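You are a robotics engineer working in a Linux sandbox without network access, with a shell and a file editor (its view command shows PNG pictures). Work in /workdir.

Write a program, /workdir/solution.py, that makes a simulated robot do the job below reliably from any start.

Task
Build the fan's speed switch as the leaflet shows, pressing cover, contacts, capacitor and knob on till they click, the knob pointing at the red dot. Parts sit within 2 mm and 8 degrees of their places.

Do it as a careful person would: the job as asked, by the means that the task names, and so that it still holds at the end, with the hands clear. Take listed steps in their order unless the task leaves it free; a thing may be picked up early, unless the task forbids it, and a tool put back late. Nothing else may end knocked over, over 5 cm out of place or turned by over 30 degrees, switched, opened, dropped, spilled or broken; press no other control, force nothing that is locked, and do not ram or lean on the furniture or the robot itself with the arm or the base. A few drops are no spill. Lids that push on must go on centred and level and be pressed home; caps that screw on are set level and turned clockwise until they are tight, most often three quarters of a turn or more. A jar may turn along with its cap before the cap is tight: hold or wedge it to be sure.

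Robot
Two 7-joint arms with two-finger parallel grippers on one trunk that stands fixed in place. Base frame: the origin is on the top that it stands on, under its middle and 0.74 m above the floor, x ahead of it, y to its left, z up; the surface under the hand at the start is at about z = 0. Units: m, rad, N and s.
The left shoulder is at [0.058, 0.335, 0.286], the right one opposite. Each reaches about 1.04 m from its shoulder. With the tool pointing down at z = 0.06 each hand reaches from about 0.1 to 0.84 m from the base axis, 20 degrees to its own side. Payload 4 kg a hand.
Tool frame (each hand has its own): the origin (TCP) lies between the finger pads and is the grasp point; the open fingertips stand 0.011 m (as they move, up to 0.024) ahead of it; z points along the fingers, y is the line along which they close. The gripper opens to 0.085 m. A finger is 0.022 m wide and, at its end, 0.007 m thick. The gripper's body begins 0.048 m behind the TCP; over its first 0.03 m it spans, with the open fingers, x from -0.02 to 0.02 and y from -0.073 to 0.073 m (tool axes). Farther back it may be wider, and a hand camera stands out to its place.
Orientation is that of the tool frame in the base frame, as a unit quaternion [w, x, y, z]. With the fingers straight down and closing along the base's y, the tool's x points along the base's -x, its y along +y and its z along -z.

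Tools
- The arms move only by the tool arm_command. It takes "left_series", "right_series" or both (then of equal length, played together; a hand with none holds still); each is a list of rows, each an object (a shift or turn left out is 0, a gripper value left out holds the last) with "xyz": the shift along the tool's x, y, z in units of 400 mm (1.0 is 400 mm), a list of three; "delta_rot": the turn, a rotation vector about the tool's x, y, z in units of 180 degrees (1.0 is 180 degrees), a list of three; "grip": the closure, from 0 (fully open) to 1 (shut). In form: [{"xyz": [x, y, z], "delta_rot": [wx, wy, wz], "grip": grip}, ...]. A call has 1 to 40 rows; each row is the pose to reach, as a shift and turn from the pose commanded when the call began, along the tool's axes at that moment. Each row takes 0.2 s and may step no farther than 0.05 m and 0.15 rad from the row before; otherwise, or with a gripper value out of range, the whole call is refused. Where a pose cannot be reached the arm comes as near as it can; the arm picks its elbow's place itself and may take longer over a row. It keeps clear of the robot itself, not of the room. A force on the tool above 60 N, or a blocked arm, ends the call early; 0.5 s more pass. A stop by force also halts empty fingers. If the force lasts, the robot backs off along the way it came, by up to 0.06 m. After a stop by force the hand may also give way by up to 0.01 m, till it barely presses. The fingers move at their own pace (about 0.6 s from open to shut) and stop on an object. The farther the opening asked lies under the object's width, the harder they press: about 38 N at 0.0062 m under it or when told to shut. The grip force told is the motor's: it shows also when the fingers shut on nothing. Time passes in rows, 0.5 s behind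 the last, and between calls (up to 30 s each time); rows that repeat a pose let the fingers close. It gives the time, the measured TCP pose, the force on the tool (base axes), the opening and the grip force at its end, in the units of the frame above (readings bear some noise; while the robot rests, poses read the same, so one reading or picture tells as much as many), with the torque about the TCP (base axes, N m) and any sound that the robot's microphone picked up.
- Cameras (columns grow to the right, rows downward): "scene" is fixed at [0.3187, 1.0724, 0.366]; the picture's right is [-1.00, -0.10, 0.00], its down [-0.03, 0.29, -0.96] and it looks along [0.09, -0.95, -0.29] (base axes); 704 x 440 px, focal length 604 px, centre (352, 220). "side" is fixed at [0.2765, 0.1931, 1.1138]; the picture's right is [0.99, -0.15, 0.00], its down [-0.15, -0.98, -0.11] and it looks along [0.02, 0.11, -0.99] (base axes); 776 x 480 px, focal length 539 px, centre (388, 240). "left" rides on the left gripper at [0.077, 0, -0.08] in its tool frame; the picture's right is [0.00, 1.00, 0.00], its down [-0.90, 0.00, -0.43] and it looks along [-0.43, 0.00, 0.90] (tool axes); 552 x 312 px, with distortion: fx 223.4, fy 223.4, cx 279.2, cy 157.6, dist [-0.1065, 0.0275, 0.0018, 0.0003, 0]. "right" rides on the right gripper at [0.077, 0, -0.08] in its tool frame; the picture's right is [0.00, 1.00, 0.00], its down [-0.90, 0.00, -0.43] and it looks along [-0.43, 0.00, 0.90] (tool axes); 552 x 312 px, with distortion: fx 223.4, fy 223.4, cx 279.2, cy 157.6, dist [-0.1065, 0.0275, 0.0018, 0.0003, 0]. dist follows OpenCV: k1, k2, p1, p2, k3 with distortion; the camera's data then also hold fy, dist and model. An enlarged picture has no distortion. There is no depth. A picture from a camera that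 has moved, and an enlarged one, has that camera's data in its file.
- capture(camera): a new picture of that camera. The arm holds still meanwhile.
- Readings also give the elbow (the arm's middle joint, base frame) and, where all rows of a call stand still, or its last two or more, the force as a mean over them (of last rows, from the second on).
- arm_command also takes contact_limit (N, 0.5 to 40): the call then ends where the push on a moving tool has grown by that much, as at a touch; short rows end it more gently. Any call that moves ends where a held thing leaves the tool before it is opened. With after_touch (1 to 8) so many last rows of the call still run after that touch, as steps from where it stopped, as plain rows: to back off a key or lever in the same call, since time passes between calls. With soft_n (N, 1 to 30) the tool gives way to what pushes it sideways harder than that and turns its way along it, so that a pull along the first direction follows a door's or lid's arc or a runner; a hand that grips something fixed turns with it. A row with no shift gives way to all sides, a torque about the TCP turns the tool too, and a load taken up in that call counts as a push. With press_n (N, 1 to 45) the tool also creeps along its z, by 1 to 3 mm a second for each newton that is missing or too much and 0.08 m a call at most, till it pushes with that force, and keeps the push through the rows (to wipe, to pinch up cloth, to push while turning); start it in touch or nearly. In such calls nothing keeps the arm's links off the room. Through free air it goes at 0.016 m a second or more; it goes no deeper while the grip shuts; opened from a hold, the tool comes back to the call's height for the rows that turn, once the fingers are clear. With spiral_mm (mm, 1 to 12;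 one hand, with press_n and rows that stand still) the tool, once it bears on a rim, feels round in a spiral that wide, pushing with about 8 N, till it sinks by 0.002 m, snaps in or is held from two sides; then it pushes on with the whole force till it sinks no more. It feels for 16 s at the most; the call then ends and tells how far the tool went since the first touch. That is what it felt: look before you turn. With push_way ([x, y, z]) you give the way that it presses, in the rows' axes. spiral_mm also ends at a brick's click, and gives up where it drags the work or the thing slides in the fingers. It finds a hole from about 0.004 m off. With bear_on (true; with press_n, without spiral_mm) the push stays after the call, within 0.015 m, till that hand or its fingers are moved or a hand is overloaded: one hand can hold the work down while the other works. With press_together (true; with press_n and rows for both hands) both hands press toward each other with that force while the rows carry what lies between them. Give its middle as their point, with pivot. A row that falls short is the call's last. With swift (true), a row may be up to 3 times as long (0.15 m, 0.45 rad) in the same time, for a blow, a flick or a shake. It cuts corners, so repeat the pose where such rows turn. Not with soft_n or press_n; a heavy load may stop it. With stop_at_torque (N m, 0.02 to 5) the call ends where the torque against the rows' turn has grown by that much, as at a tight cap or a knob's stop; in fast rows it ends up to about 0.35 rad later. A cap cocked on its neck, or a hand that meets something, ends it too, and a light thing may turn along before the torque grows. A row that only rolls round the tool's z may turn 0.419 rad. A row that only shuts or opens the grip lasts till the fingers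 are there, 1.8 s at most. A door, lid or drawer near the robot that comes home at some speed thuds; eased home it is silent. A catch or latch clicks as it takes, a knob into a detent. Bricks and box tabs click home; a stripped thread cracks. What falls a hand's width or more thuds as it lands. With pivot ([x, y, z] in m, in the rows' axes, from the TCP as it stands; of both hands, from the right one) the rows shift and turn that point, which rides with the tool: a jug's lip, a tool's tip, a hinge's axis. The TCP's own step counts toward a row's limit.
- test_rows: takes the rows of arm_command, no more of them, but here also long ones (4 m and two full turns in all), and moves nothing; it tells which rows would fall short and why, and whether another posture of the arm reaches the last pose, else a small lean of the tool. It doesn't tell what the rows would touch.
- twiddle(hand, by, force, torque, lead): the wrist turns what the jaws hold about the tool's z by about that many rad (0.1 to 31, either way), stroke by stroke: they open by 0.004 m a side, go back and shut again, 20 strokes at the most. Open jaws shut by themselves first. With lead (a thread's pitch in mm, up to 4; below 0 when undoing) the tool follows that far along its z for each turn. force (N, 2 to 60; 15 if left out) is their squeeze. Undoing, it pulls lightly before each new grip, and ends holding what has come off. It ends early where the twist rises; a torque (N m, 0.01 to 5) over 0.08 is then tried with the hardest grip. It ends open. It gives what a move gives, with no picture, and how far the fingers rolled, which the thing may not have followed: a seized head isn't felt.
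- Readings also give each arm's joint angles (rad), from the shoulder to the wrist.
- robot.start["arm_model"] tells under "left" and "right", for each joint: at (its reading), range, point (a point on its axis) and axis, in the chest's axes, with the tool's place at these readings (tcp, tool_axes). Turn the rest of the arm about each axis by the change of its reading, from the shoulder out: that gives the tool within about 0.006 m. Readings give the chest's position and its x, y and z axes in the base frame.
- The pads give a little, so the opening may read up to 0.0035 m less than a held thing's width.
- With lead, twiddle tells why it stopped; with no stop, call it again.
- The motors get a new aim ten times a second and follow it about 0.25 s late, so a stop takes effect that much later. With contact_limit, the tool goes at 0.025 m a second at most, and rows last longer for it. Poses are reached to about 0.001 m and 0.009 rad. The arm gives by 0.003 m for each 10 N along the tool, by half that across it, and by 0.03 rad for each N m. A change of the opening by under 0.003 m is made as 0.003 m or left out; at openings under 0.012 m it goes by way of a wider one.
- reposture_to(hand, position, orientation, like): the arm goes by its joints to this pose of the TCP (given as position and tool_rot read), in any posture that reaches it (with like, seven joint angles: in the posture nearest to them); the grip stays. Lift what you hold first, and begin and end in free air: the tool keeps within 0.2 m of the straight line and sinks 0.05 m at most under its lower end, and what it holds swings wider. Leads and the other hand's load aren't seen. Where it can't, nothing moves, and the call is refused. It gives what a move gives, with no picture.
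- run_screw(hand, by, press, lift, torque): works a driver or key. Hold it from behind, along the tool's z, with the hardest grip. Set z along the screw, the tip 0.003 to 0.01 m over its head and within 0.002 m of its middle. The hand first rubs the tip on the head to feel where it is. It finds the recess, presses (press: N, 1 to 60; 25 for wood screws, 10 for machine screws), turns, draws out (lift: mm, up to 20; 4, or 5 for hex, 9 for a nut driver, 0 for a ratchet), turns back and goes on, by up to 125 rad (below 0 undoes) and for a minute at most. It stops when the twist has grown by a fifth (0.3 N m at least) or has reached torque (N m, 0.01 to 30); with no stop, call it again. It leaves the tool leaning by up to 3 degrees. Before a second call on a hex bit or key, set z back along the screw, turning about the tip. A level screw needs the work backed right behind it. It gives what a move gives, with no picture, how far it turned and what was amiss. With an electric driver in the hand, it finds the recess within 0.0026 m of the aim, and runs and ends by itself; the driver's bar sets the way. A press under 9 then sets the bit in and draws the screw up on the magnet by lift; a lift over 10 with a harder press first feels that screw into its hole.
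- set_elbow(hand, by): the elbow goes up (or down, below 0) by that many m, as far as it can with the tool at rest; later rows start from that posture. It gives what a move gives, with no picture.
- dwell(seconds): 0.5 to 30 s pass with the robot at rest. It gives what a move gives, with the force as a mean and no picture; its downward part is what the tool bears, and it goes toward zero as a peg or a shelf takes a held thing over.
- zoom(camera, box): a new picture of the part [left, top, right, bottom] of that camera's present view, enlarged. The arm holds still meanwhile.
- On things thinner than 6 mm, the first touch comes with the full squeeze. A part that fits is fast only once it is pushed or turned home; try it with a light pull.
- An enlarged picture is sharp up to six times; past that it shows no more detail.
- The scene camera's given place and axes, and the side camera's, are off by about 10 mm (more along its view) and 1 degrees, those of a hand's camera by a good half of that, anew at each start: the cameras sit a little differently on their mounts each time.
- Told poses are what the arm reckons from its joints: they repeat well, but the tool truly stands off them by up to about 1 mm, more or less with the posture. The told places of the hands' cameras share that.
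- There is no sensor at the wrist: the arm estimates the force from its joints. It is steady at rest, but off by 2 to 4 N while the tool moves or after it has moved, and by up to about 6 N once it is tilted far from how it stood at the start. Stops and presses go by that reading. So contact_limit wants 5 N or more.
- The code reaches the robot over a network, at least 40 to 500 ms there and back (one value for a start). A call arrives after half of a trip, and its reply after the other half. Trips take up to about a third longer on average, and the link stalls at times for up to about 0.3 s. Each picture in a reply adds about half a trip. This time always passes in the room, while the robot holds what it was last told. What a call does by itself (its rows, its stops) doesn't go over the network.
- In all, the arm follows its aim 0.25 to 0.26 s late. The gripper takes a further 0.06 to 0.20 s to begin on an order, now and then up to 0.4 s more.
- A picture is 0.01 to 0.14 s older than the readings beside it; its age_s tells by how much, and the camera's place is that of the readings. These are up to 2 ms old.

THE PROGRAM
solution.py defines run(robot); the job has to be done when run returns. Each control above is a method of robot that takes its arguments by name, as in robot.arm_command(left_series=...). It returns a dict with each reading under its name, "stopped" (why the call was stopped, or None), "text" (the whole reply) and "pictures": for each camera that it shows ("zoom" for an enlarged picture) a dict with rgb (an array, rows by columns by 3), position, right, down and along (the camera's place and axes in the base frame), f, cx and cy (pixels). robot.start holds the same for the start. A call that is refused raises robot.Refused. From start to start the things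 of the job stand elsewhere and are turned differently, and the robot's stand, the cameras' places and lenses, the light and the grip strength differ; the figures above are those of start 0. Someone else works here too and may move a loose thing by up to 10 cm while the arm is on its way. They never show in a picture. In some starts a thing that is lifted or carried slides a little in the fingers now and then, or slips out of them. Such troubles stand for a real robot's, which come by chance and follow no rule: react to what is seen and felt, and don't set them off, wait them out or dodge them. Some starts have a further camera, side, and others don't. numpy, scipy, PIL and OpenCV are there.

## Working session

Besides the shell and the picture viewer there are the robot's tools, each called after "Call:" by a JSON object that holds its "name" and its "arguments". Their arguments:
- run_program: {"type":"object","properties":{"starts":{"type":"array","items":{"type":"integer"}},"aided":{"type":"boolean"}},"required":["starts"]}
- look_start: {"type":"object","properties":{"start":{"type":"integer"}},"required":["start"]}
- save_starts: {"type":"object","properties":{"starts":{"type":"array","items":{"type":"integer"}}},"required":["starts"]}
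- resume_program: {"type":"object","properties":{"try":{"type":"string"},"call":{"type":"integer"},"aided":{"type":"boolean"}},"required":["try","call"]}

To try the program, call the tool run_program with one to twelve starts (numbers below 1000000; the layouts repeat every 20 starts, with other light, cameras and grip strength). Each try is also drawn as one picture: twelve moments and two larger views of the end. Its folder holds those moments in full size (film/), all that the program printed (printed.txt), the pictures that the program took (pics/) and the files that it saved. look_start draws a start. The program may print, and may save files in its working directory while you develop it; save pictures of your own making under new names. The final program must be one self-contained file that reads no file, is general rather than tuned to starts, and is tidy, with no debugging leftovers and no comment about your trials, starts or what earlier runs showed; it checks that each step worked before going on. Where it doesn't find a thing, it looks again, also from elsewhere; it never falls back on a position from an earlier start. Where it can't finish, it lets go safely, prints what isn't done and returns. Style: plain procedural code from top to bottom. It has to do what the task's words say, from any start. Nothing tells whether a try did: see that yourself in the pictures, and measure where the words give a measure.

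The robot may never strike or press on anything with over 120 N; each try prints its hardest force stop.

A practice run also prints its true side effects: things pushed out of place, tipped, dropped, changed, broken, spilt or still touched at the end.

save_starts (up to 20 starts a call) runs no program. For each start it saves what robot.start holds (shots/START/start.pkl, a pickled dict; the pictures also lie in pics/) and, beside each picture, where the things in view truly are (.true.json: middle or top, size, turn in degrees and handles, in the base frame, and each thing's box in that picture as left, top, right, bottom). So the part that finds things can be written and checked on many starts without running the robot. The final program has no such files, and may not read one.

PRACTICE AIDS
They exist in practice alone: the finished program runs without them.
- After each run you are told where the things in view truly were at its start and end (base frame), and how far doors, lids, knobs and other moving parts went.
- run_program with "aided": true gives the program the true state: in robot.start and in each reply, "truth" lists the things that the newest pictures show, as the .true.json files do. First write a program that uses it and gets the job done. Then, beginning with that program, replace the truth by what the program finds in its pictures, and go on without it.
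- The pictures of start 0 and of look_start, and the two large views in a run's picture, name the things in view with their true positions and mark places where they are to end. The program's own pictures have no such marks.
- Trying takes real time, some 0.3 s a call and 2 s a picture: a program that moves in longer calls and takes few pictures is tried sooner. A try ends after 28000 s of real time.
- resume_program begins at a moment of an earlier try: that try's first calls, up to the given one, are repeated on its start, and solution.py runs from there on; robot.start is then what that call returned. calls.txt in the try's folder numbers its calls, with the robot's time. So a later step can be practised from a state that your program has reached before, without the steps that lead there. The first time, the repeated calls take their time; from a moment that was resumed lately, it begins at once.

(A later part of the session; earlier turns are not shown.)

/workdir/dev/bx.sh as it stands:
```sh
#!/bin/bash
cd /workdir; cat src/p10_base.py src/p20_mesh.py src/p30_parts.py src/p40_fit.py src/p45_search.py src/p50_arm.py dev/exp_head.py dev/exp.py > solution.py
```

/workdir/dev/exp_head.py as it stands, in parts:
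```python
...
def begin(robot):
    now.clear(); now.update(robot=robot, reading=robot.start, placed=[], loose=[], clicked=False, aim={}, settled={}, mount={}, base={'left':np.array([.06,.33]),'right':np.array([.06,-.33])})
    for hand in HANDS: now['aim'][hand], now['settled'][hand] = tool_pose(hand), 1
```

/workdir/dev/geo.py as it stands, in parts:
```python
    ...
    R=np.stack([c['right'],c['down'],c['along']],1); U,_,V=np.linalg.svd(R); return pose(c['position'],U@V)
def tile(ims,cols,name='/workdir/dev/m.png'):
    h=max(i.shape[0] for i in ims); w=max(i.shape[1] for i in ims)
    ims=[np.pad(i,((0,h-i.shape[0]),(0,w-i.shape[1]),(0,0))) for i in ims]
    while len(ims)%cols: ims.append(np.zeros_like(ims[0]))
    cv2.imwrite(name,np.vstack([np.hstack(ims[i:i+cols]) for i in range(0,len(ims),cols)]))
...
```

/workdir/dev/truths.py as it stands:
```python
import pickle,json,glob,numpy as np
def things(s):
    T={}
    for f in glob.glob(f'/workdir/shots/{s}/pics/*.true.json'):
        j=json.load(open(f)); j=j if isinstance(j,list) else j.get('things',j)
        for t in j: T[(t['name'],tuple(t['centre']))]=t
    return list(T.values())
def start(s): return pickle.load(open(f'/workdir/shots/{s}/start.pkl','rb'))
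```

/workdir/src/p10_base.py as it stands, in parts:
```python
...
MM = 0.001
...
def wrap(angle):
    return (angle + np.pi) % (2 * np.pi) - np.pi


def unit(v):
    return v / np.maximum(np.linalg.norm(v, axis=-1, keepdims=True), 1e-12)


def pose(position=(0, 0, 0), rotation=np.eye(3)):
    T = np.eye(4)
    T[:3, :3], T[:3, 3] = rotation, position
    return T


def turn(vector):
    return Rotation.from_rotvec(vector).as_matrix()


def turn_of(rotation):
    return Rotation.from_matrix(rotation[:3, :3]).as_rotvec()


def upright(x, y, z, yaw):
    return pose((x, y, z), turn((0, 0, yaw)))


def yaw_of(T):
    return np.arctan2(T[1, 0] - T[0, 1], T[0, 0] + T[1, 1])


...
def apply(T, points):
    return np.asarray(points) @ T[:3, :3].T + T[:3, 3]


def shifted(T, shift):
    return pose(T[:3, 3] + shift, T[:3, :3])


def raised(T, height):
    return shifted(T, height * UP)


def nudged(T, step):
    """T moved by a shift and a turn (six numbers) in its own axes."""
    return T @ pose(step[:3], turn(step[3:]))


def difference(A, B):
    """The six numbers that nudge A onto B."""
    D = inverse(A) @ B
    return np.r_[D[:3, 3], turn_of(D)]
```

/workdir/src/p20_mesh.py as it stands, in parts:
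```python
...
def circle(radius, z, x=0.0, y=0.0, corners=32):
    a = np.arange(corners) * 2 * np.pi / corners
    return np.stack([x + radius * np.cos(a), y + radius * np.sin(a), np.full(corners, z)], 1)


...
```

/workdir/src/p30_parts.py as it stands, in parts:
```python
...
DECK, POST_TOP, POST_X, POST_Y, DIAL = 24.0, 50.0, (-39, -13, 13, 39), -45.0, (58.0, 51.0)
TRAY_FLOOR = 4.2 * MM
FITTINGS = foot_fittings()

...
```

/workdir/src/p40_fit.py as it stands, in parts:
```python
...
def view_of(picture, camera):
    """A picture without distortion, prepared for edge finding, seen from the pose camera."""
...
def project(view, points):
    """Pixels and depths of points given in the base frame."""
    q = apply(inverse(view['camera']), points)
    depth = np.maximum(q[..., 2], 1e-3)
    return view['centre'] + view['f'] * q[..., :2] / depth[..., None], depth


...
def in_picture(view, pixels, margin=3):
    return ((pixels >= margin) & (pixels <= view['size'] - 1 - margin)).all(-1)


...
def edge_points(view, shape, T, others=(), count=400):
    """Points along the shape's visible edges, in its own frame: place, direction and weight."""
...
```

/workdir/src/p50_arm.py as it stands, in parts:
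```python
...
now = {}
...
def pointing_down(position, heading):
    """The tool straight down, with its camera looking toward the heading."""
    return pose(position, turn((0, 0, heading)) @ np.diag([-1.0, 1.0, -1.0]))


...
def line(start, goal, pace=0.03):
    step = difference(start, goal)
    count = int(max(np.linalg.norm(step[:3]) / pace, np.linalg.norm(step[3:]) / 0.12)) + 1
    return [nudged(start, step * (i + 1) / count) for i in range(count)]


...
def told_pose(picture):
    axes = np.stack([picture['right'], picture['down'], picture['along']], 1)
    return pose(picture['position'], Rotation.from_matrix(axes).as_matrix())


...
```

```bash
cd /workdir; cat dev/fit_foot2.py | cut -c1-260; python - <<'E'
import pickle,numpy as np
L=pickle.load(open('/workdir/runs/006_start0/log.pkl','rb')); print(len(L), type(L[0]), L[0].keys() if isinstance(L[0],dict) else len(L[0]))
F=pickle.load(open('/workdir/dev/footfit.pkl','rb')); print(type(F),len(F))
for i in range(12): print(i,{k:(v if k in('tag','name') else None) for k,v in L[i].items()} if isinstance(L[i],dict) else L[i][0])
E
```

```text
import pickle,sys; sys.path.insert(0,'/workdir/dev')
from geo import *
from scipy.optimize import least_squares
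np.set_printoptions(suppress=True)
L=pickle.load(open('/workdir/runs/006_start0/log.pkl','rb')); g,Ts,cams=pickle.load(open('/workdir/dev/footfit.pkl','rb'))
views=[view_of(l['pic'],c) for l,c in zip(L,cams)]
g.update(pc=1.2,pcz=1.2,pw=4,pd=8); g['z']-=1.2; g['nh']-=1.2; Ts=[raised(T,.0012) for T in Ts]
sp=(5e-3,5e-3,5e-3,.02,.02,.02)
for p in (26.2,26.1,26.0):
    g['pitch']=p; g,Ts=fitgeo(foot,g,views,Ts,fixed=('ph','py','pitch','pc','pcz'),sig=2,spread=sp,reaches=(3,2,2,1.5))
g,Ts=fitgeo(foot,g,views,Ts,fixed=('ph','py','pitch'),sig=2,spread=sp,reaches=(2,2,1.5,1.5))
rel=[inverse(c)@T for c,T in zip(cams,Ts)]
sys.path.insert(0,'/workdir/dev'); import xl
for mode in ('camera','tcp'):
    C=[told(l['pic']) if mode=='camera' else pose(l['p'],l['R'])@pose(xl.CAMP,xl.CAMR) for l in L[:12]]
    def res(x):
        W=upright(x[6],x[7],0,x[8]); return np.concatenate([difference(W,nudged(c,x[:6])@r)/[1e-3,1e-3,1e-3,2e-3,2e-3,2e-3] for c,r in zip(C,rel)])
    s=least_squares(res,np.r_[np.zeros(6),.346,.22,-2.28]); print(mode,np.round(s.x,4),'rms',np.round(s.fun.reshape(-1,6).std(0)*[1,1,1,2,2,2],2))
    if mode=='camera': np.save('/workdir/dev/cal1.npy',s.x[:6]); print(np.round(s.fun.reshape(-1,6)*[1,1,1,2,2,2],1))
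48 <class 'dict'> dict_keys(['tag', 'hand', 'pic', 'p', 'R', 'opening', 'truth'])
<class 'tuple'> 3
0 {'tag': 'foot', 'hand': None, 'pic': None, 'p': None, 'R': None, 'opening': None, 'truth': None}
1 {'tag': 'foot', 'hand': None, 'pic': None, 'p': None, 'R': None, 'opening': None, 'truth': None}
2 {'tag': 'foot', 'hand': None, 'pic': None, 'p': None, 'R': None, 'opening': None, 'truth': None}
3 {'tag': 'foot', 'hand': None, 'pic': None, 'p': None, 'R': None, 'opening': None, 'truth': None}
4 {'tag': 'foot', 'hand': None, 'pic': None, 'p': None, 'R': None, 'opening': None, 'truth': None}
5 {'tag': 'foot', 'hand': None, 'pic': None, 'p': None, 'R': None, 'opening': None, 'truth': None}
6 {'tag': 'foot', 'hand': None, 'pic': None, 'p': None, 'R': None, 'opening': None, 'truth': None}
7 {'tag': 'foot', 'hand': None, 'pic': None, 'p': None, 'R': None, 'opening': None, 'truth': None}
8 {'tag': 'foot', 'hand': None, 'pic': None, 'p': None, 'R': None, 'opening': None, 'truth': None}
9 {'tag': 'foot', 'hand': None, 'pic': None, 'p': None, 'R': None, 'opening': None, 'truth': None}
10 {'tag': 'foot', 'hand': None, 'pic': None, 'p': None, 'R': None, 'opening': None, 'truth': None}
11 {'tag': 'foot', 'hand': None, 'pic': None, 'p': None, 'R': None, 'opening': None, 'truth': None}
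```

```bash
cd /workdir; cat > dev/lib.py <<'E'
import glob,pickle,sys,time
sys.path.insert(0,'/workdir/dev')
for _f in sorted(glob.glob('/workdir/src/p*.py')): exec(compile(open(_f).read(),_f,'exec'))
from truths import things,start
np.set_printoptions(precision=3,suppress=True,linewidth=200)
def draw(view,shape,T,others=(),k=1,img=None,col=(0,255,255),count=600):
    if img is None: img=cv2.resize(view['rgb'][...,::-1],None,fx=k,fy=k,interpolation=cv2.INTER_CUBIC)
    pts=edge_points(view,shape,T,others,count)
    for u in project(view,apply(T,pts['at']))[0]:
        cv2.circle(img,tuple(np.round(((u+.5)*k-.5)*16).astype(int)),9,col,-1,cv2.LINE_AA,4)
    return img
def tile(ims,cols,name='/workdir/dev/m.png'):
    h=max(i.shape[0] for i in ims); w=max(i.shape[1] for i in ims)
    ims=[np.pad(i,((0,h-i.shape[0]),(0,w-i.shape[1]),(0,0))) for i in ims]
    while len(ims)%cols: ims.append(np.zeros_like(ims[0]))
    cv2.imwrite(name,np.vstack([np.hstack(ims[i:i+cols]) for i in range(0,len(ims),cols)]))
def label(im,t):
    im=np.ascontiguousarray(im); cv2.putText(im,str(t),(3,12),0,0.45,(255,0,255),1); return im
def retone(v):
    v['tones']=cv2.GaussianBlur(v['rgb'].astype(np.float32),(0,0),0.7); return v
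E
python - <<'E'
exec(open('/workdir/dev/lib.py').read())
L=pickle.load(open('/workdir/runs/006_start0/log.pkl','rb')); cal=np.load('dev/cal1.npy'); F=upright(.3463,.219,0,-2.2787)
ims=[]
for i in (0,4,8):
    v=view_of(L[i]['pic'],nudged(told_pose(L[i]['pic']),cal))
    X,Y=np.meshgrid(np.arange(-110,110,.4),np.arange(100,-100,-.4)); P=apply(F,np.dstack([X,Y,X*0+24])*MM)
    im=cv2.remap(v['rgb'][...,::-1],project(v,P)[0].astype(np.float32),None,cv2.INTER_LINEAR)
    for t in range(-100,101,20):
        cv2.putText(im,str(t),(int((t+110)/.4)-8,10),0,.35,(0,255,255)); cv2.line(im,(int((t+110)/.4),12),(int((t+110)/.4),20),(0,255,255))
        cv2.putText(im,str(t),(0,int((100-t)/.4)+4),0,.35,(0,255,255))
    ims.append(im)
tile(ims,3)
E
```

```text
(no output)
```

View /workdir/dev/m.png

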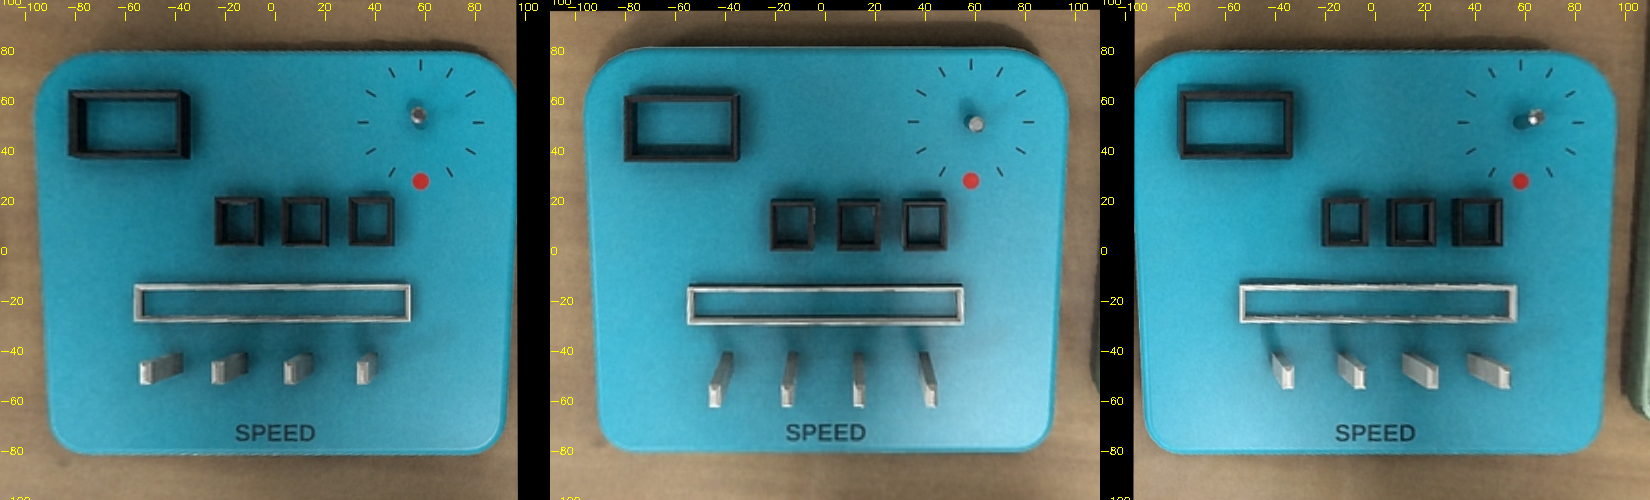

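Call:
{"name": "save_starts", "arguments": {"starts": [100,101,102,103,104,105,106,107,108,109,110,111,112,113,114,115,116,117,118,119]}}

```text
shots/100: start.pkl, pics/000_scene.true.json, pics/000_right.true.json, pics/000_left.true.json, pics/000_side.true.json
shots/101: start.pkl, pics/000_scene.true.json, pics/000_right.true.json, pics/000_left.true.json, pics/000_side.true.json
shots/102: start.pkl, pics/000_scene.true.json, pics/000_right.true.json, pics/000_left.true.json, pics/000_side.true.json
shots/103: start.pkl, pics/000_scene.true.json, pics/000_right.true.json, pics/000_left.true.json, pics/000_side.true.json
shots/104: start.pkl, pics/000_scene.true.json, pics/000_right.true.json, pics/000_left.true.json, pics/000_side.true.json
shots/105: start.pkl, pics/000_scene.true.json, pics/000_right.true.json, pics/000_left.true.json, pics/000_side.true.json
shots/106: start.pkl, pics/000_scene.true.json, pics/000_right.true.json, pics/000_left.true.json, pics/000_side.true.json
shots/107: start.pkl, pics/000_scene.true.json, pics/000_right.true.json, pics/000_left.true.json, pics/000_side.true.json
shots/108: start.pkl, pics/000_scene.true.json, pics/000_right.true.json, pics/000_left.true.json, pics/000_side.true.json
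shots/109: start.pkl, pics/000_scene.true.json, pics/000_right.true.json, pics/000_left.true.json, pics/000_side.true.json
shots/110: start.pkl, pics/000_scene.true.json, pics/000_right.true.json, pics/000_left.true.json, pics/000_side.true.json
shots/111: start.pkl, pics/000_scene.true.json, pics/000_right.true.json, pics/000_left.true.json, pics/000_side.true.json
shots/112: start.pkl, pics/000_scene.true.json, pics/000_right.true.json, pics/000_left.true.json, pics/000_side.true.json
shots/113: start.pkl, pics/000_scene.true.json, pics/000_right.true.json, pics/000_left.true.json, pics/000_side.true.json
shots/114: start.pkl, pics/000_scene.true.json, pics/000_right.true.json, pics/000_left.true.json, pics/000_side.true.json
shots/115: start.pkl, pics/000_scene.true.json, pics/000_right.true.json, pics/000_left.true.json, pics/000_side.true.json
shots/116: start.pkl, pics/000_scene.true.json, pics/000_right.true.json, pics/000_left.true.json, pics/000_side.true.json
shots/117: start.pkl, pics/000_scene.true.json, pics/000_right.true.json, pics/000_left.true.json, pics/000_side.true.json
shots/118: start.pkl, pics/000_scene.true.json, pics/000_right.true.json, pics/000_left.true.json, pics/000_side.true.json
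shots/119: start.pkl, pics/000_scene.true.json, pics/000_right.true.json, pics/000_left.true.json, pics/000_side.true.json
```

Call:
{"name": "save_starts", "arguments": {"starts": [221,224,237,234,239,238,226,229,233,222,341,344,357,354,359,358,346,349,353,342]}}

```text
shots/221: start.pkl, pics/000_scene.true.json, pics/000_right.true.json, pics/000_left.true.json, pics/000_side.true.json
shots/224: start.pkl, pics/000_scene.true.json, pics/000_right.true.json, pics/000_left.true.json, pics/000_side.true.json
shots/237: start.pkl, pics/000_scene.true.json, pics/000_right.true.json, pics/000_left.true.json, pics/000_side.true.json
shots/234: start.pkl, pics/000_scene.true.json, pics/000_right.true.json, pics/000_left.true.json, pics/000_side.true.json
shots/239: start.pkl, pics/000_scene.true.json, pics/000_right.true.json, pics/000_left.true.json, pics/000_side.true.json
shots/238: start.pkl, pics/000_scene.true.json, pics/000_right.true.json, pics/000_left.true.json, pics/000_side.true.json
shots/226: start.pkl, pics/000_scene.true.json, pics/000_right.true.json, pics/000_left.true.json, pics/000_side.true.json
shots/229: start.pkl, pics/000_scene.true.json, pics/000_right.true.json, pics/000_left.true.json, pics/000_side.true.json
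shots/233: start.pkl, pics/000_scene.true.json, pics/000_right.true.json, pics/000_left.true.json, pics/000_side.true.json
shots/222: start.pkl, pics/000_scene.true.json, pics/000_right.true.json, pics/000_left.true.json, pics/000_side.true.json
shots/341: start.pkl, pics/000_scene.true.json, pics/000_right.true.json, pics/000_left.true.json, pics/000_side.true.json
shots/344: start.pkl, pics/000_scene.true.json, pics/000_right.true.json, pics/000_left.true.json, pics/000_side.true.json
shots/357: start.pkl, pics/000_scene.true.json, pics/000_right.true.json, pics/000_left.true.json, pics/000_side.true.json
shots/354: start.pkl, pics/000_scene.true.json, pics/000_right.true.json, pics/000_left.true.json, pics/000_side.true.json
shots/359: start.pkl, pics/000_scene.true.json, pics/000_right.true.json, pics/000_left.true.json, pics/000_side.true.json
shots/358: start.pkl, pics/000_scene.true.json, pics/000_right.true.json, pics/000_left.true.json, pics/000_side.true.json
shots/346: start.pkl, pics/000_scene.true.json, pics/000_right.true.json, pics/000_left.true.json, pics/000_side.true.json
shots/349: start.pkl, pics/000_scene.true.json, pics/000_right.true.json, pics/000_left.true.json, pics/000_side.true.json
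shots/353: start.pkl, pics/000_scene.true.json, pics/000_right.true.json, pics/000_left.true.json, pics/000_side.true.json
shots/342: start.pkl, pics/000_scene.true.json, pics/000_right.true.json, pics/000_left.true.json, pics/000_side.true.json
```

```bash
cd /workdir; python - <<'E'
exec(open('/workdir/dev/lib.py').read())
import os
S=sorted(int(s) for s in os.listdir('shots'))
rows=[]
for s in S:
    st=start(s); T=things(s); f=[t for t in T if 'foot' in t['name']][0]; F=upright(*f['centre'][:2],0,np.radians(f['yaw']))
    if s in (0,100,1,101,221,341): print(s,f['centre'],f['yaw'],st['pictures']['scene']['position'],st['pictures']['scene']['rgb'].shape,st['pictures']['left']['rgb'].shape,st['pictures']['left']['f'],st['pictures']['left'].get('dist'),st['pictures']['left'].get('model'),st['left_position'])
    for c in ('scene','side'):
        p=st['pictures'][c]; v=view_of(p,told_pose(p)); hsv=cv2.cvtColor(v['tones']/255,cv2.COLOR_RGB2HSV)
        out=[]
        for cx,z in ((0,.024),(-.24,.004),(.24,.004)):
            X,Y=np.meshgrid(np.linspace(-.06,.06,15)+cx,np.linspace(-.06,.06,15)); u=project(v,apply(F,np.dstack([X,Y,X*0+z])))[0].reshape(-1,2); u=u[in_picture(v,u)].astype(int)
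            out+=list(np.median(hsv[u[:,1],u[:,0]],0)) if len(u)>50 else [np.nan]*3
        rows.append(out)
R=np.array(rows); print(np.nanpercentile(R,[0,3,10,50,90,97,100],axis=0))
print(set((start(s)['pictures']['left']['rgb'].shape,start(s)['pictures']['left'].get('model')) for s in S), [round(start(s)['pictures']['left']['f']) for s in S])
print(set(tuple(np.round(np.linalg.inv(pose(start(s)['left_position'],Rotation.from_quat(np.roll(start(s)['left_tool_rot'],-1)).as_matrix()))@np.r_[start(s)['pictures']['left']['position'],1],3)) for s in S))
E
```

```text
0 [0.346, 0.22, 0.025] -131.0 [0.319 1.072 0.366] (440, 704, 3) (312, 552, 3) 223.4 [-0.106  0.028  0.002  0.     0.   ] radial [0.4189, 0.5961, 0.258]
1 [0.232, -0.088, 0.025] -101.0 [0.191 0.736 0.411] (440, 704, 3) (312, 552, 3) 223.4 [-0.106  0.028  0.002  0.     0.   ] radial [0.4548, 0.0646, 0.2235]
100 [0.346, 0.22, 0.025] -131.0 [0.427 1.074 0.359] (440, 704, 3) (312, 552, 3) 223.4 [-0.106  0.028  0.002  0.     0.   ] radial [0.3841, 0.4955, 0.3056]
101 [0.232, -0.088, 0.025] -101.0 [ 0.311 -0.849  0.613] (440, 704, 3) (312, 552, 3) 223.4 [-0.106  0.028  0.002  0.     0.   ] radial [0.458, 0.0405, 0.2525]
221 [0.232, -0.088, 0.025] -101.0 [0.267 0.721 0.476] (440, 704, 3) (312, 552, 3) 223.4 [-0.106  0.028  0.002  0.     0.   ] radial [0.4543, 0.0777, 0.2246]
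341 [0.232, -0.088, 0.025] -101.0 [0.373 0.714 0.386] (440, 704, 3) (312, 552, 3) 223.4 [-0.106  0.028  0.002  0.     0.   ] radial [0.3767, 0.009, 0.2242]
[[ 32.307   0.094   0.302  68.414   0.116   0.251  31.776   0.11    0.235]
 [181.471   0.407   0.34   78.5     0.136   0.345  61.925   0.134   0.317]
 [185.416   0.609   0.365  84.017   0.144   0.406  77.327   0.146   0.37 ]
 [188.516   0.71    0.493  99.487   0.177   0.517  97.291   0.177   0.495]
 [191.375   0.769   0.595 130.434   0.199   0.657 126.633   0.216   0.607]
 [192.808   0.781   0.666 139.486   0.218   0.714 137.507   0.238   0.643]
 [193.685   0.799   0.849 225.824   0.245   0.81  146.341   0.278   0.748]]
{((312, 552, 3), 'radial')} [223, 223, 223, 223, 223, 223, 223, 223, 223, 223, 223, 223, 223, 223, 223, 223, 223, 223, 223, 223, 223, 223, 223, 223, 223, 223, 223, 223, 223, 223, 223, 223, 223, 223, 223, 223, 223, 223, 223, 223, 223, 223, 223, 223, 223, 223, 223, 223, 223, 223, 223, 223, 223, 223, 223, 223, 223, 223, 223, 223]
{(np.float64(0.077), np.float64(-0.001), np.float64(-0.081), np.float64(1.0)), (np.float64(0.076), np.float64(0.0), np.float64(-0.081), np.float64(1.0)), (np.float64(0.077), np.float64(-0.001), np.float64(-0.08), np.float64(1.0)), (np.float64(0.077), np.float64(0.001), np.float64(-0.08), np.float64(1.0)), (np.float64(0.076), np.float64(0.001), np.float64(-0.08), np.float64(1.0)), (np.float64(0.078), np.float64(-0.0), np.float64(-0.08), np.float64(1.0)), (np.float64(0.077), np.float64(-0.0), np.float64(-0.08), np.float64(1.0)), (np.float64(0.076), np.float64(-0.001), np.float64(-0.08), np.float64(1.0)), (np.float64(0.076), np.float64(0.0), np.float64(-0.08), np.float64(1.0)), (np.float64(0.077), np.float64(-0.0), np.float64(-0.081), np.float64(1.0))}
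```

```bash
cd /workdir; cat > src/p47_colour.py <<'E'


# ---------------------------------------------------------------- colours

def hsv_of(rgb):
    """Hue in degrees, saturation and value."""
    rgb = np.asarray(rgb, np.float32)
    return np.moveaxis(cv2.cvtColor(rgb.reshape(-1, 1, 3) / 255, cv2.COLOR_RGB2HSV).reshape(rgb.shape), -1, 0)


def colour_is(name, rgb):
    hue, saturation, value = hsv_of(rgb)
    middle, half, least, most = COLOURS[name]
    return (abs((hue - middle + 180) % 360 - 180) <= half) & (saturation >= least) & (saturation <= most) & (value > 0.1)


def colours_at(view, points):
    """The picture's colours at a grid of points; black where it doesn't show them."""
    pixels, depth = project(view, points)
    pixels = np.where(depth[..., None] > 0.01, np.clip(pixels, -9, 9999), -9).astype(np.float32)
    return cv2.remap(view['tones'], pixels, None, cv2.INTER_LINEAR)


def level_grid(centre, half, cell, z):
    steps = np.arange(-round(half / cell), round(half / cell) + 1) * cell
    x, y = np.meshgrid(centre[0] + steps, centre[1] + steps, indexing='ij')
    return np.dstack([x, y, np.full_like(x, z)])


def share_within(mask, radius):
    """For each cell, the share of the cells within the radius that the mask holds."""
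    disc = cv2.getStructuringElement(cv2.MORPH_ELLIPSE, (2 * round(radius) + 1,) * 2).astype(np.float32)
    return cv2.filter2D(mask.astype(np.float32), -1, disc / disc.sum(), borderType=cv2.BORDER_CONSTANT)


def rough_foot(views):
    """Where the pictures show the teal foot between its two trays, roughly, and how sure that is (0 to 3)."""
    cell = 0.01
    floor = level_grid((0.2, 0), 0.8, cell, 0.015)
    colours = [colours_at(view, floor) for view in views]
    teal, green = [np.max([share_within(colour_is(name, rgb), 0.085 / cell) for rgb in colours], 0)
                   for name in ('teal', 'green')]
    best = 0.0, None
    for yaw in np.arange(0, np.pi, np.pi / 60):
        x, y = TRAY_DISTANCE / cell * np.array([np.cos(yaw), np.sin(yaw)])
        trays = [cv2.warpAffine(green, np.array([[1, 0, side * y], [0, 1, side * x]]), green.shape) for side in (-1, 1)]
        score = teal * (1 + sum(trays))
        if score.max() > best[0]:
            x, y, _ = floor[np.unravel_index(score.argmax(), score.shape)]
            faces_robot = np.cos(yaw) * y - np.sin(yaw) * x > 0
            best = score.max(), upright(x, y, 0, yaw if faces_robot else yaw - np.pi)
    return best
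E
python - <<'E'
import re
s=open('/workdir/src/p30_parts.py').read()
s=s.replace("TRAY_FLOOR = 4.2 * MM\n","""TRAY_FLOOR, TRAY_DISTANCE = 4.2 * MM, 0.24
COLOURS = {'teal': (189, 14, 0.45, 1), 'green': (108, 52, 0.09, 0.4)}
""")
open('/workdir/src/p30_parts.py','w').write(s)
E
python - <<'E'
exec(open('/workdir/dev/lib.py').read())
import os
S=sorted(int(s) for s in os.listdir('shots'))
for cams in (('scene',),('scene','side','left','right')):
  R=[]
  for s in S:
    st=start(s); f=[t for t in things(s) if 'foot' in t['name']][0]; F=upright(*f['centre'][:2],0,np.radians(f['yaw']))
    t=time.time(); q,T=rough_foot([view_of(st['pictures'][c],told_pose(st['pictures'][c])) for c in cams]); d=difference(F,T)
    R.append([s,q,d[0]*1e3,d[1]*1e3,np.degrees(d[5]),time.time()-t])
  R=np.array(R); print(np.percentile(R,[0,10,50,90,100],axis=0)); print(R[(np.hypot(R[:,2],R[:,3])>50)|(R[:,1]<1.2)|(abs(R[:,4])>15)])
E
```

```text
[[  0.      1.106 -90.209 -57.564 -17.      0.02 ]
 [  5.9     1.972 -60.405 -18.303 -14.1     0.021]
 [109.5     2.169 -22.316  -0.282  -1.5     0.021]
 [346.3     2.343  13.594  12.512   6.      0.023]
 [359.      2.512  42.343  34.163  12.      0.03 ]]
[[  1.      2.147 -60.369   6.602  -1.      0.022]
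 [  8.      1.972 -60.732 -57.564   4.      0.023]
 [ 16.      1.944 -90.209 -16.951 -17.      0.025]
 [105.      2.034 -64.965   3.684  -2.      0.021]
 [106.      1.994 -60.14  -26.556  -7.      0.021]
 [107.      2.283 -11.544   5.979 -17.      0.021]
 [111.      2.042 -77.102 -44.365   3.      0.021]
 [112.      1.993 -69.06  -26.376  -1.      0.021]
 [114.      2.065 -70.588  24.236  -4.      0.021]
 [116.      2.297 -18.535  -9.026 -17.      0.022]
 [221.      2.148 -50.553   8.51    2.      0.021]
 [229.      2.142 -39.338  -8.804 -15.      0.022]
 [238.      2.365  42.343  34.163   8.      0.022]
 [239.      1.106  18.208 -25.465  12.      0.021]
 [344.      2.195 -54.072  11.716  -9.      0.022]
 [349.      2.263 -17.28   -5.138 -15.      0.022]]
[[  0.      2.257 -36.272 -14.519 -20.      0.038]
 [  5.9     2.367 -21.018  -8.918 -12.      0.039]
 [109.5     2.463  -3.033   4.7    -1.5     0.042]
 [346.3     2.546  16.397  12.007   6.      0.045]
 [359.      2.64   25.567  23.188  11.      0.049]]
[[  4.      2.421  -4.345   6.49  -15.      0.044]
 [  7.      2.45  -11.544   5.979 -17.      0.04 ]
 [ 16.      2.54    3.214  -3.83  -17.      0.039]
 [107.      2.392 -11.544   5.979 -17.      0.04 ]
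 [116.      2.433  -9.642  11.491 -20.      0.043]]
```

```bash
cd /workdir; cat > dev/exp.py <<'E'
def rows_to(hand,poses):
    return [{'xyz': (s[:3]/.4).tolist(),'delta_rot':(s[3:]/np.pi).tolist()} for s in (difference(now['aim'][hand],T) for T in poses)]
def run(robot):
    import time
    begin(robot); hand='left'
    for name,ps in (('ok',[pointing_down((.3,.1,.15),1.5),pointing_down((.3,.1,.05),1.5)]),('far',[pointing_down((.3,.1,.15),1.5),pointing_down((.9,.1,.05),1.5)]),
        ('near',[pointing_down((.3,.2,.15),1.5),pointing_down((.2,.25,.05),1.5)]),('pole',[pointing_down((.2,.0,.15),1.5),pointing_down((.1,.0,.05),3.1),pointing_down((.1,.0,.05),1.5),pointing_down((.13,.0,.05),0.5)]),
        ('other',[pointing_down((.2,-.1,.15),1.5),pointing_down((.168,-.33,.04),1.5)])):
        t=time.time()
        try:
            r=robot.test_rows(left_series=rows_to(hand,ps)); print(name,{k:v for k,v in r.items()},round(time.time()-t,1))
        except robot.Refused as e: print(name,'refused',e)
    for b in ([100,50,300,250],[100,50,200,250]):
        p=robot.zoom(camera='left',box=b)['pictures']['zoom']; print(p['rgb'].shape,{k:v for k,v in p.items() if k!='rgb'})
E
dev/bx.sh
```

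```text
(no output)
```

Call:
{"name": "run_program", "arguments": {"starts": [1], "aided": true}}

```text
start 1: the program ran to its end; ended at 1 s after 7 calls; force stops 0; side effects: none; picture: runs/012_start1/film.png
truly, at the start (base frame, m): weighted fan foot middle [0.232, -0.088, 0.025], turned -101.0 degrees; key spring middle [0.155, 0.219, 0.011], turned -88.0 degrees; red switch key middle [0.219, 0.133, 0.017], turned -88.0 degrees; key spring middle [0.156, 0.175, 0.011], turned -88.0 degrees; white switch key middle [0.217, 0.221, 0.017], turned -88.0 degrees; key spring middle [0.157, 0.131, 0.011], turned -88.0 degrees; yellow switch key middle [0.221, 0.089, 0.017], turned -88.0 degrees; key spring middle [0.159, 0.087, 0.011], turned -88.0 degrees; blue switch key middle [0.218, 0.177, 0.017], turned -88.0 degrees; latch bar middle [0.291, 0.158, 0.012], turned -88.0 degrees; contact block middle [0.168, -0.269, 0.016], turned -90.0 degrees; contact block middle [0.168, -0.325, 0.016], turned -90.0 degrees; contact block middle [0.168, -0.381, 0.016], turned -90.0 degrees; switch cover middle [0.3, -0.325, 0.014], turned -90.0 degrees; capacitor middle [0.224, -0.281, 0.019], turned -90.0 degrees; timer knob middle [0.224, -0.369, 0.013], turned -90.0 degrees
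truly, at the end (base frame, m): weighted fan foot middle [0.232, -0.088, 0.025], turned -101.0 degrees; key spring middle [0.155, 0.219, 0.011], turned -88.0 degrees; red switch key middle [0.219, 0.133, 0.017], turned -88.0 degrees; key spring middle [0.156, 0.175, 0.011], turned -88.0 degrees; white switch key middle [0.217, 0.221, 0.017], turned -88.0 degrees; key spring middle [0.157, 0.131, 0.011], turned -88.0 degrees; yellow switch key middle [0.221, 0.089, 0.017], turned -88.0 degrees; key spring middle [0.159, 0.087, 0.011], turned -88.0 degrees; blue switch key middle [0.218, 0.177, 0.017], turned -88.0 degrees; latch bar middle [0.291, 0.158, 0.012], turned -88.0 degrees; contact block middle [0.168, -0.269, 0.016], turned -90.0 degrees; contact block middle [0.168, -0.325, 0.016], turned -90.0 degrees; contact block middle [0.168, -0.381, 0.016], turned -90.0 degrees; switch cover middle [0.3, -0.325, 0.014], turned -90.0 degrees; capacitor middle [0.224, -0.281, 0.019], turned -90.0 degrees; timer knob middle [0.224, -0.369, 0.013], turned -90.0 degrees
.004, 0.017]}, {'name': 'red switch key', 'centre': [0.219, 0.133, 0.017], 'size': [0.02, 0.029, 0.025], 'yaw': -88.0, 'tilt': 0, 'foot_top_z': [0.004, 0.029]}, {'name': 'key spring', 'centre': [0.156, 0.175, 0.011], 'size': [0.013, 0.012, 0.013], 'yaw': -88.0, 'tilt': 0, 'foot_top_z': [0.004, 0.017]}, {'name': 'white switch key', 'centre': [0.217, 0.221, 0.017], 'size': [0.02, 0.029, 0.025], 'yaw': -88.0, 'tilt': 0, 'foot_top_z': [0.004, 0.029]}, {'name': 'key spring', 'centre': [0.157, 0.131, 0.011], 'size': [0.013, 0.012, 0.013], 'yaw': -88.0, 'tilt': 0, 'foot_top_z': [0.004, 0.017]}, {'name': 'yellow switch key', 'centre': [0.221, 0.089, 0.017], 'size': [0.02, 0.029, 0.025], 'yaw': -88.0, 'tilt': 0, 'foot_top_z':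 [0.004, 0.029]}, {'name': 'key spring', 'centre': [0.159, 0.087, 0.011], 'size': [0.013, 0.012, 0.013], 'yaw': -88.0, 'tilt': 0, 'foot_top_z': [0.004, 0.017]}, {'name': 'blue switch key', 'centre': [0.218, 0.177, 0.017], 'size': [0.02, 0.029, 0.025], 'yaw': -88.0, 'tilt': 0, 'foot_top_z': [0.004, 0.029]}, {'name': 'latch bar', 'centre': [0.291, 0.158, 0.012], 'size': [0.104, 0.01, 0.016], 'yaw': -88.0, 'tilt': 0, 'foot_top_z': [0.004, 0.02]}, {'name': 'contact block', 'centre': [0.168, -0.269, 0.016], 'size': [0.012, 0.014, 0.024], 'yaw': -90.0, 'tilt': 0, 'foot_top_z': [0.004, 0.028]}, {'name': 'contact block', 'centre': [0.168, -0.325, 0.016], 'size': [0.012, 0.014, 0.024], 'yaw': -90.0, 'tilt': 0, 'foot_top_z': [0.004, 0.028]}, {'name': 'contact block', 'centre': [0.168, -0.381, 0.016], 'size': [0.012, 0.014, 0.024], 'yaw': -90.0, 'tilt': 0, 'foot_top_z': [0.004, 0.028]}, {'name': 'switch cover', 'centre': [0.3, -0.325, 0.014], 'size': [0.12, 0.057, 0.02], 'yaw': -90.0, 'tilt': 0, 'foot_top_z': [0.004, 0.024]}, {'name': 'capacitor', 'centre': [0.224, -0.281, 0.019], 'size': [0.038, 0.02, 0.029], 'yaw': -90.0, 'tilt': 0, 'foot_top_z': [0.004, 0.033]}, {'name': 'timer knob', 'centre': [0.224, -0.369, 0.013], 'size': [0.032, 0.032, 0.019], 'yaw': -90.0, 'tilt': 0, 'foot_top_z': [0.004, 0.023]}], 'pictures': {}} 0.4
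(315, 552, 3) {'position': array([0.38, 0.06, 0.3 ]), 'right': array([ 0.,  1., -0.]), 'down': array([ 0.9 , -0.  ,  0.43]), 'along': array([ 0.43, -0.  , -0.9 ]), 'f': 323.3, 'cx': 402.0, 'cy': 170.5, 'age_s': 0.024}
(315, 552, 3) {'position': array([0.38, 0.06, 0.3 ]), 'right': array([ 0.,  1., -0.]), 'down': array([ 0.9 , -0.  ,  0.43]), 'along': array([ 0.43, -0.  , -0.9 ]), 'f': 323.3, 'cx': 455.1, 'cy': 170.5, 'age_s': 0.045}
```

```bash
cd /workdir; sed "s/'truth': .*'pictures'/.../" runs/012_start1/printed.txt | cut -c1-1100
```

```text
ok {'stopped': None, 'text': 'every row is in reach', 'every row is in reach': '', ...: {}} 0.2
far {'stopped': None, 'text': 'left hand would fall short: row 2 (row 2: joint 4 at its end (1 is at the shoulder); short by 0.149 m and 0.0 rad; no clear posture reaches the last pose from here)', 'left hand would fall short': 'row 2 (row 2: joint 4 at its end (1 is at the shoulder); short by 0.149 m and 0.0 rad; no clear posture reaches the last pose from here)', ...: {}} 0.4
near {'stopped': None, 'text': 'left hand would fall short: row 2 (row 2: joint 4 at its end (1 is at the shoulder); short by 0.064 m and 0.0 rad; no clear posture reaches the last pose from here; it does with the tool turned by [0.017, 0.262, 0.0] rad about the base axes)', 'left hand would fall short': 'row 2 (row 2: joint 4 at its end (1 is at the shoulder); short by 0.064 m and 0.0 rad; no clear posture reaches the last pose from here; it does with the tool turned by [0.017, 0.262, 0.0] rad about the base axes)', ...: {}} 0.3
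pole {'stopped': None, 'text': "left hand would fall short: row 3, 4 (row 3: the arm would meet the robot's body; short by 0.0 m and 0.611 rad; another posture of the arm reaches the last pose)", 'left hand would fall short': "row 3, 4 (row 3: the arm would meet the robot's body; short by 0.0 m and 0.611 rad; another posture of the arm reaches the last pose)", ...: {}} 0.6
other {'stopped': None, 'text': 'left hand would fall short: row 2 (row 2: the arm would meet the other arm; short by 0.054 m and 0.0 rad; no clear posture reaches the last pose from here)', 'left hand would fall short': 'row 2 (row 2: the arm would meet the other arm; short by 0.054 m and 0.0 rad; no clear posture reaches the last pose from here)', ...: {}} 0.4
(315, 552, 3) {'position': array([0.38, 0.06, 0.3 ]), 'right': array([ 0.,  1., -0.]), 'down': array([ 0.9 , -0.  ,  0.43]), 'along': array([ 0.43, -0.  , -0.9 ]), 'f': 323.3, 'cx': 402.0, 'cy': 170.5, 'age_s': 0.024}
(315, 552, 3) {'position': array([0.38, 0.06, 0.3 ]), 'right': array([ 0.,  1., -0.]), 'down': array([ 0.9 , -0.  ,  0.43]), 'along': array([ 0.43, -0.  , -0.9 ]), 'f': 323.3, 'cx': 455.1, 'cy': 170.5, 'age_s': 0.045}
```

```bash
cd /workdir; cat > src/p50_arm.py <<'E'


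# ---------------------------------------------------------------- the arms

HANDS = ('left', 'right')
UPPER_ARM, FOREARM, WRIST_TO_TCP, SHOULDER_HEIGHT = 0.4208, 0.3143, 0.3095, 0.286
FULL_OPENING = 0.085
CAMERA_MOUNT = pose((0.077, 0, -0.0802), turn((0, -0.4448, 0)) @ turn((0, 0, np.pi / 2)))
DOWN = np.diag([-1.0, 1.0, -1.0])
CLEAR_HEIGHT = 0.075

now = {}


class Trouble(Exception):
    """Something that keeps the present attempt from going on."""


def begin(robot):
    now.clear()
    now.update(robot=robot, reading=robot.start, hand=None, snapped=False, placed=[], loose=[],
               aim={}, settled={}, mount={},
               base={hand: np.array(robot.start['arm_model'][hand]['point'][0][:2]) for hand in HANDS})
    for hand in HANDS:
        take_reading(hand, robot.start)


def take_reading(hand, reading):
    """Notes a reply after which the commanded pose is the measured one."""
    now['reading'] = reading
    now['aim'][hand], now['settled'][hand] = tool_pose(hand), 0


def other(hand):
    return HANDS[1 - HANDS.index(hand)]


def tool_pose(hand):
    w, x, y, z = now['reading'][hand + '_tool_rot']
    return pose(now['reading'][hand + '_position'], Rotation.from_quat([x, y, z, w]).as_matrix())


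def opening(hand):
    return now['reading'][hand + '_opening']


def pointing_down(position, heading, lean=(0, 0)):
    """The tool down, with its camera looking toward the heading; lean is a turn about the base's x and y."""
    return pose(position, turn((*lean, 0)) @ turn((0, 0, heading)) @ DOWN)


def heading_of(T):
    return yaw_of(T[:3, :3] @ DOWN)


def lean_of(T):
    return turn_of(T[:3, :3] @ DOWN @ turn((0, 0, -heading_of(T))))[:2]


def wrist_of(T):
    return T[:3, 3] - WRIST_TO_TCP * T[:3, 2]


def bearing(hand, position):
    """Distance and direction of a place from the arm's base."""
    x, y = np.asarray(position)[:2] - now['base'][hand]
    return np.hypot(x, y), np.arctan2(y, x)


def wrist_roll(hand, T):
    return wrap(heading_of(T) - bearing(hand, wrist_of(T))[1] - np.pi)


def stretch(hand, T):
    """The distance from the shoulder to the wrist."""
    return np.linalg.norm(wrist_of(T) - (*now['base'][hand], SHOULDER_HEIGHT))


def elbow_up(hand, T):
    """The joint angles that hold an upright tool at T with the elbow straight up."""
    out, direction = bearing(hand, wrist_of(T))
    elbow = np.arccos((stretch(hand, T) ** 2 - UPPER_ARM ** 2 - FOREARM ** 2) / (2 * UPPER_ARM * FOREARM))
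    shoulder = (np.arctan2(out, wrist_of(T)[2] - SHOULDER_HEIGHT)
                - np.arctan2(FOREARM * np.sin(elbow), UPPER_ARM + FOREARM * np.cos(elbow)))
    sign = -1 if hand == 'left' else 1
    return np.array([sign * direction, shoulder, 0, elbow, 0, np.pi - shoulder - elbow, sign * wrist_roll(hand, T)])


def rows_to(hand, poses):
    steps = [difference(now['aim'][hand], T) for T in poses]
    return [{'xyz': (step[:3] / 0.4).tolist(), 'delta_rot': (step[3:] / np.pi).tolist()} for step in steps]


def send(hand, poses, gap=None, touching=False, **options):
    """Plays the poses as rows, with the fingers at gap. Tells why the call stopped, if it did."""
    rows = rows_to(hand, poses)
    if gap is not None:
        rows[0]['grip'] = float(np.clip(1 - gap / FULL_OPENING, 0, 1))
    now['reading'] = reading = now['robot'].arm_command(**{hand + '_series': rows}, **options)
    now['snapped'] |= any(sound in str(reading.get('heard', '')) for sound in ('snap', 'click'))
    error = difference(poses[-1], tool_pose(hand))
    if reading['stopped'] or 'press_n' in options:
        take_reading(hand, reading)
    elif touching:
        now['aim'][hand] = poses[-1]
    else:
        # The commanded pose isn't told, and the joints move in small steps: average it from the readings.
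        strayed = np.linalg.norm(error[:3]) > 2.5 * MM or np.linalg.norm(error[3:]) > 0.02
        now['settled'][hand] = 1 if strayed else min(now['settled'][hand] + 1, 10)
        now['aim'][hand] = nudged(poses[-1], error / now['settled'][hand])
    return reading['stopped']


def line(start, goal, pace=0.03):
    step = difference(start, goal)
    count = int(max(np.linalg.norm(step[:3]) / pace, np.linalg.norm(step[3:]) / 0.12)) + 1
    return [nudged(start, step * (i + 1) / count) for i in range(count)]


def slide(hand, goal, pace=0.02, **options):
    """A short straight move."""
    poses = line(now['aim'][hand], goal, pace)
    if len(poses) > 38:
        poses = line(now['aim'][hand], goal, pace * len(poses) / 37)
    return send(hand, poses + [goal] * 2, **options)


def set_fingers(hand, gap, touching=False):
    send(hand, [now['aim'][hand]] * 3, gap=gap, touching=touching)


def kept_off(point, centre, distance):
    """The shift that takes a point out to at least that distance from an upright axis."""
    away = np.r_[point[:2] - centre, 0]
    return max(0.0, distance - np.linalg.norm(away)) * unit(away)


def swing(hand, start, goal):
    """The way between two poses that keeps off the robot's columns and within the wrist's range of roll."""
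    ends = np.array([[*T[:3, 3], *lean_of(T), wrist_roll(hand, T)] for T in (start, goal)])
    columns = [(centre, min(0.19, *np.linalg.norm(ends[:, :2] - centre, axis=1)))
               for centre in (np.zeros(2), now['base'][other(hand)])]
    least = min(0.26, *[bearing(hand, wrist_of(T))[0] for T in (start, goal)])
    count = int(max(np.linalg.norm(ends[1, :3] - ends[0, :3]) / 0.035, abs(ends[1, 5] - ends[0, 5]) / 0.14)) + 1
    for count in range(count, count + 100):
        poses = [start]
        for values in np.linspace(*ends, count + 1)[1:]:
            T = pointing_down(values[:3] + sum(kept_off(values, *column) for column in columns), 0, values[3:5])
            T = shifted(T, kept_off(wrist_of(T), now['base'][hand], least))
            poses.append(pointing_down(T[:3, 3], values[5] + bearing(hand, wrist_of(T))[1] + np.pi, values[3:5]))
        steps = np.array([difference(A, B) for A, B in zip(poses, poses[1:])])
        if np.linalg.norm(steps[:, :3], axis=1).max() < 0.035 and np.linalg.norm(steps[:, 3:], axis=1).max() < 0.14:
            break
    return poses[1:]


def route(hand, start, goal, below=0.025):
    """Up, across and down to the goal. Below tells how far the hand or its load reaches under the TCP."""
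    over = [raised(T, max(0.0, CLEAR_HEIGHT + below - T[2, 3])) for T in (start, goal)]
    up = line(start, over[0], 0.02) + [over[0]] if over[0][2, 3] > start[2, 3] else []
    down = [over[1]] + line(over[1], goal, 0.02) if over[1][2, 3] > goal[2, 3] else []
    return up + swing(hand, *over) + down


def reachable(hand, *goals):
    """Whether the arm could go to these poses, one after the other."""
    poses, start = [], now['aim'][hand]
    for goal in goals:
        poses += route(hand, start, goal)[::-5][::-1]
        start = goal
    try:
        return 'every row is in reach' in now['robot'].test_rows(**{hand + '_series': rows_to(hand, poses)})['text']
    except now['robot'].Refused:
        return False


def travel(hand, goal, below=0.025, gap=None, **options):
    poses = route(hand, now['aim'][hand], goal, below) + [goal] * 2
    for part in np.array_split(np.array(poses), len(poses) // 21 + 1):
        if send(hand, list(part), gap=gap, touching=True, **options):
            raise Trouble('a move was stopped: %s' % now['reading']['stopped'])
        note_arrival(hand)
    if np.linalg.norm(difference(goal, tool_pose(hand))[:3]) > 4 * MM:
        raise Trouble('the %s arm does not reach its goal' % hand)


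def raise_elbow(hand):
    """Takes the posture with the elbow straight up, where the tool stands."""
    T = now['aim'][hand]
    if abs(elbow_up(hand, T) - now['reading'][hand + '_joint angles']).max() > 0.4:
        x, y, z, w = Rotation.from_matrix(T[:3, :3]).as_quat().tolist()
        take_reading(hand, now['robot'].reposture_to(hand=hand, position=T[:3, 3].tolist(), orientation=[w, x, y, z],
                                                     like=elbow_up(hand, T).tolist()))
E
grep -h "heard" -r runs/009_start0/printed.txt | head -3; grep -n "send" runs/008_start0/trace.txt | awk '{print}' | sed -n '1,14p' | cut -c1-150
```

```text
send 5 None {'press_n': 25} pos [363.6 220.4  71.8] F [-2.5, 2.1, 24.5] M [0.1, 0.22, 0.0] open 0.0 ['heard: snap'] t 323.5
2:  send 2 None {} goal [400.  300.4 200.3] err [0. 0. 0.] F [0.8, 1.2, 0.9] open 0.0851 0.1 None [] t 15.0
3:  send 11 0.0144 {} goal [622.  343.   84.5] err [-0.2 -0.9 -0.8] F [0.9, 0.6, 1.6] open 0.0141 0.0 None [] t 18.3
5:  send 2 None {} goal [621.3 341.1  59.5] err [-0.5 -0.5 -0.4] F [0.3, 0.2, 1.6] open 0.0141 0.0 None [] t 20.0
6:  send 6 None {'contact_limit': 10} goal [621.3 341.1  34.5] err [-0.2 -0.2 -0.6] F [-0.2, -0.9, 1.7] open 0.0141 0.0 None [] t 21.9
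8:  send 3 0 {} goal [621.3 341.1  34.4] err [ 0.  -0.3 -0.2] F [0.1, -0.9, 1.7] open 0.0026 32.5 None [] t 23.9
9:  send 18 None {} goal [328.9 230.9  62.9] err [-0.5  0.2  0.5] F [1.6, -0.3, 1.4] open 0.0026 32.6 None [] t 28.2
14:  send 2 None {} goal [328.9 231.2  60.5] err [-0.2 -0.3  0.7] F [1.7, -0.7, 2.0] open 0.0026 32.2 None [] t 30.1
19:  send 2 None {} goal [328.7 231.   60.2] err [-0.  -0.1  1. ] F [1.4, -0.9, 2.0] open 0.0026 32.4 None [] t 32.0
20:  send 5 None {'contact_limit': 10} goal [328.7 231.   53.7] err [0.4 0.3 0.4] F [1.9, -0.6, 2.6] open 0.0026 32.1 None [] t 33.7
22:  send 3 0.0084 {} goal [328.7 231.   53.7] err [0.4 0.3 0.4] F [1.1, -1.1, 2.0] open 0.008 0.0 None [] t 35.3
23:  send 6 None {} goal [328.7 231.   98.7] err [-0.1  0.5  0.7] F [1.1, -0.9, 0.3] open 0.008 0.0 None [] t 37.3
27:  send 5 None {} goal [328.7 231.1  98.8] err [-0.   0.4  0.6] F [1.1, -0.8, 1.7] open 0.008 0.1 None [] t 39.7
28:  send 13 0.024 {} goal [536.  464.   82.7] err [0.2 0.3 0.1] F [0.6, 1.5, 0.9] open 0.024 0.0 None [] t 43.4
30:  send 2 None {} goal [535.6 463.9  57.7] err [-0.   0.1 -0.5] F [-0.1, -0.1, 0.7] open 0.024 0.0 None [] t 44.9
```

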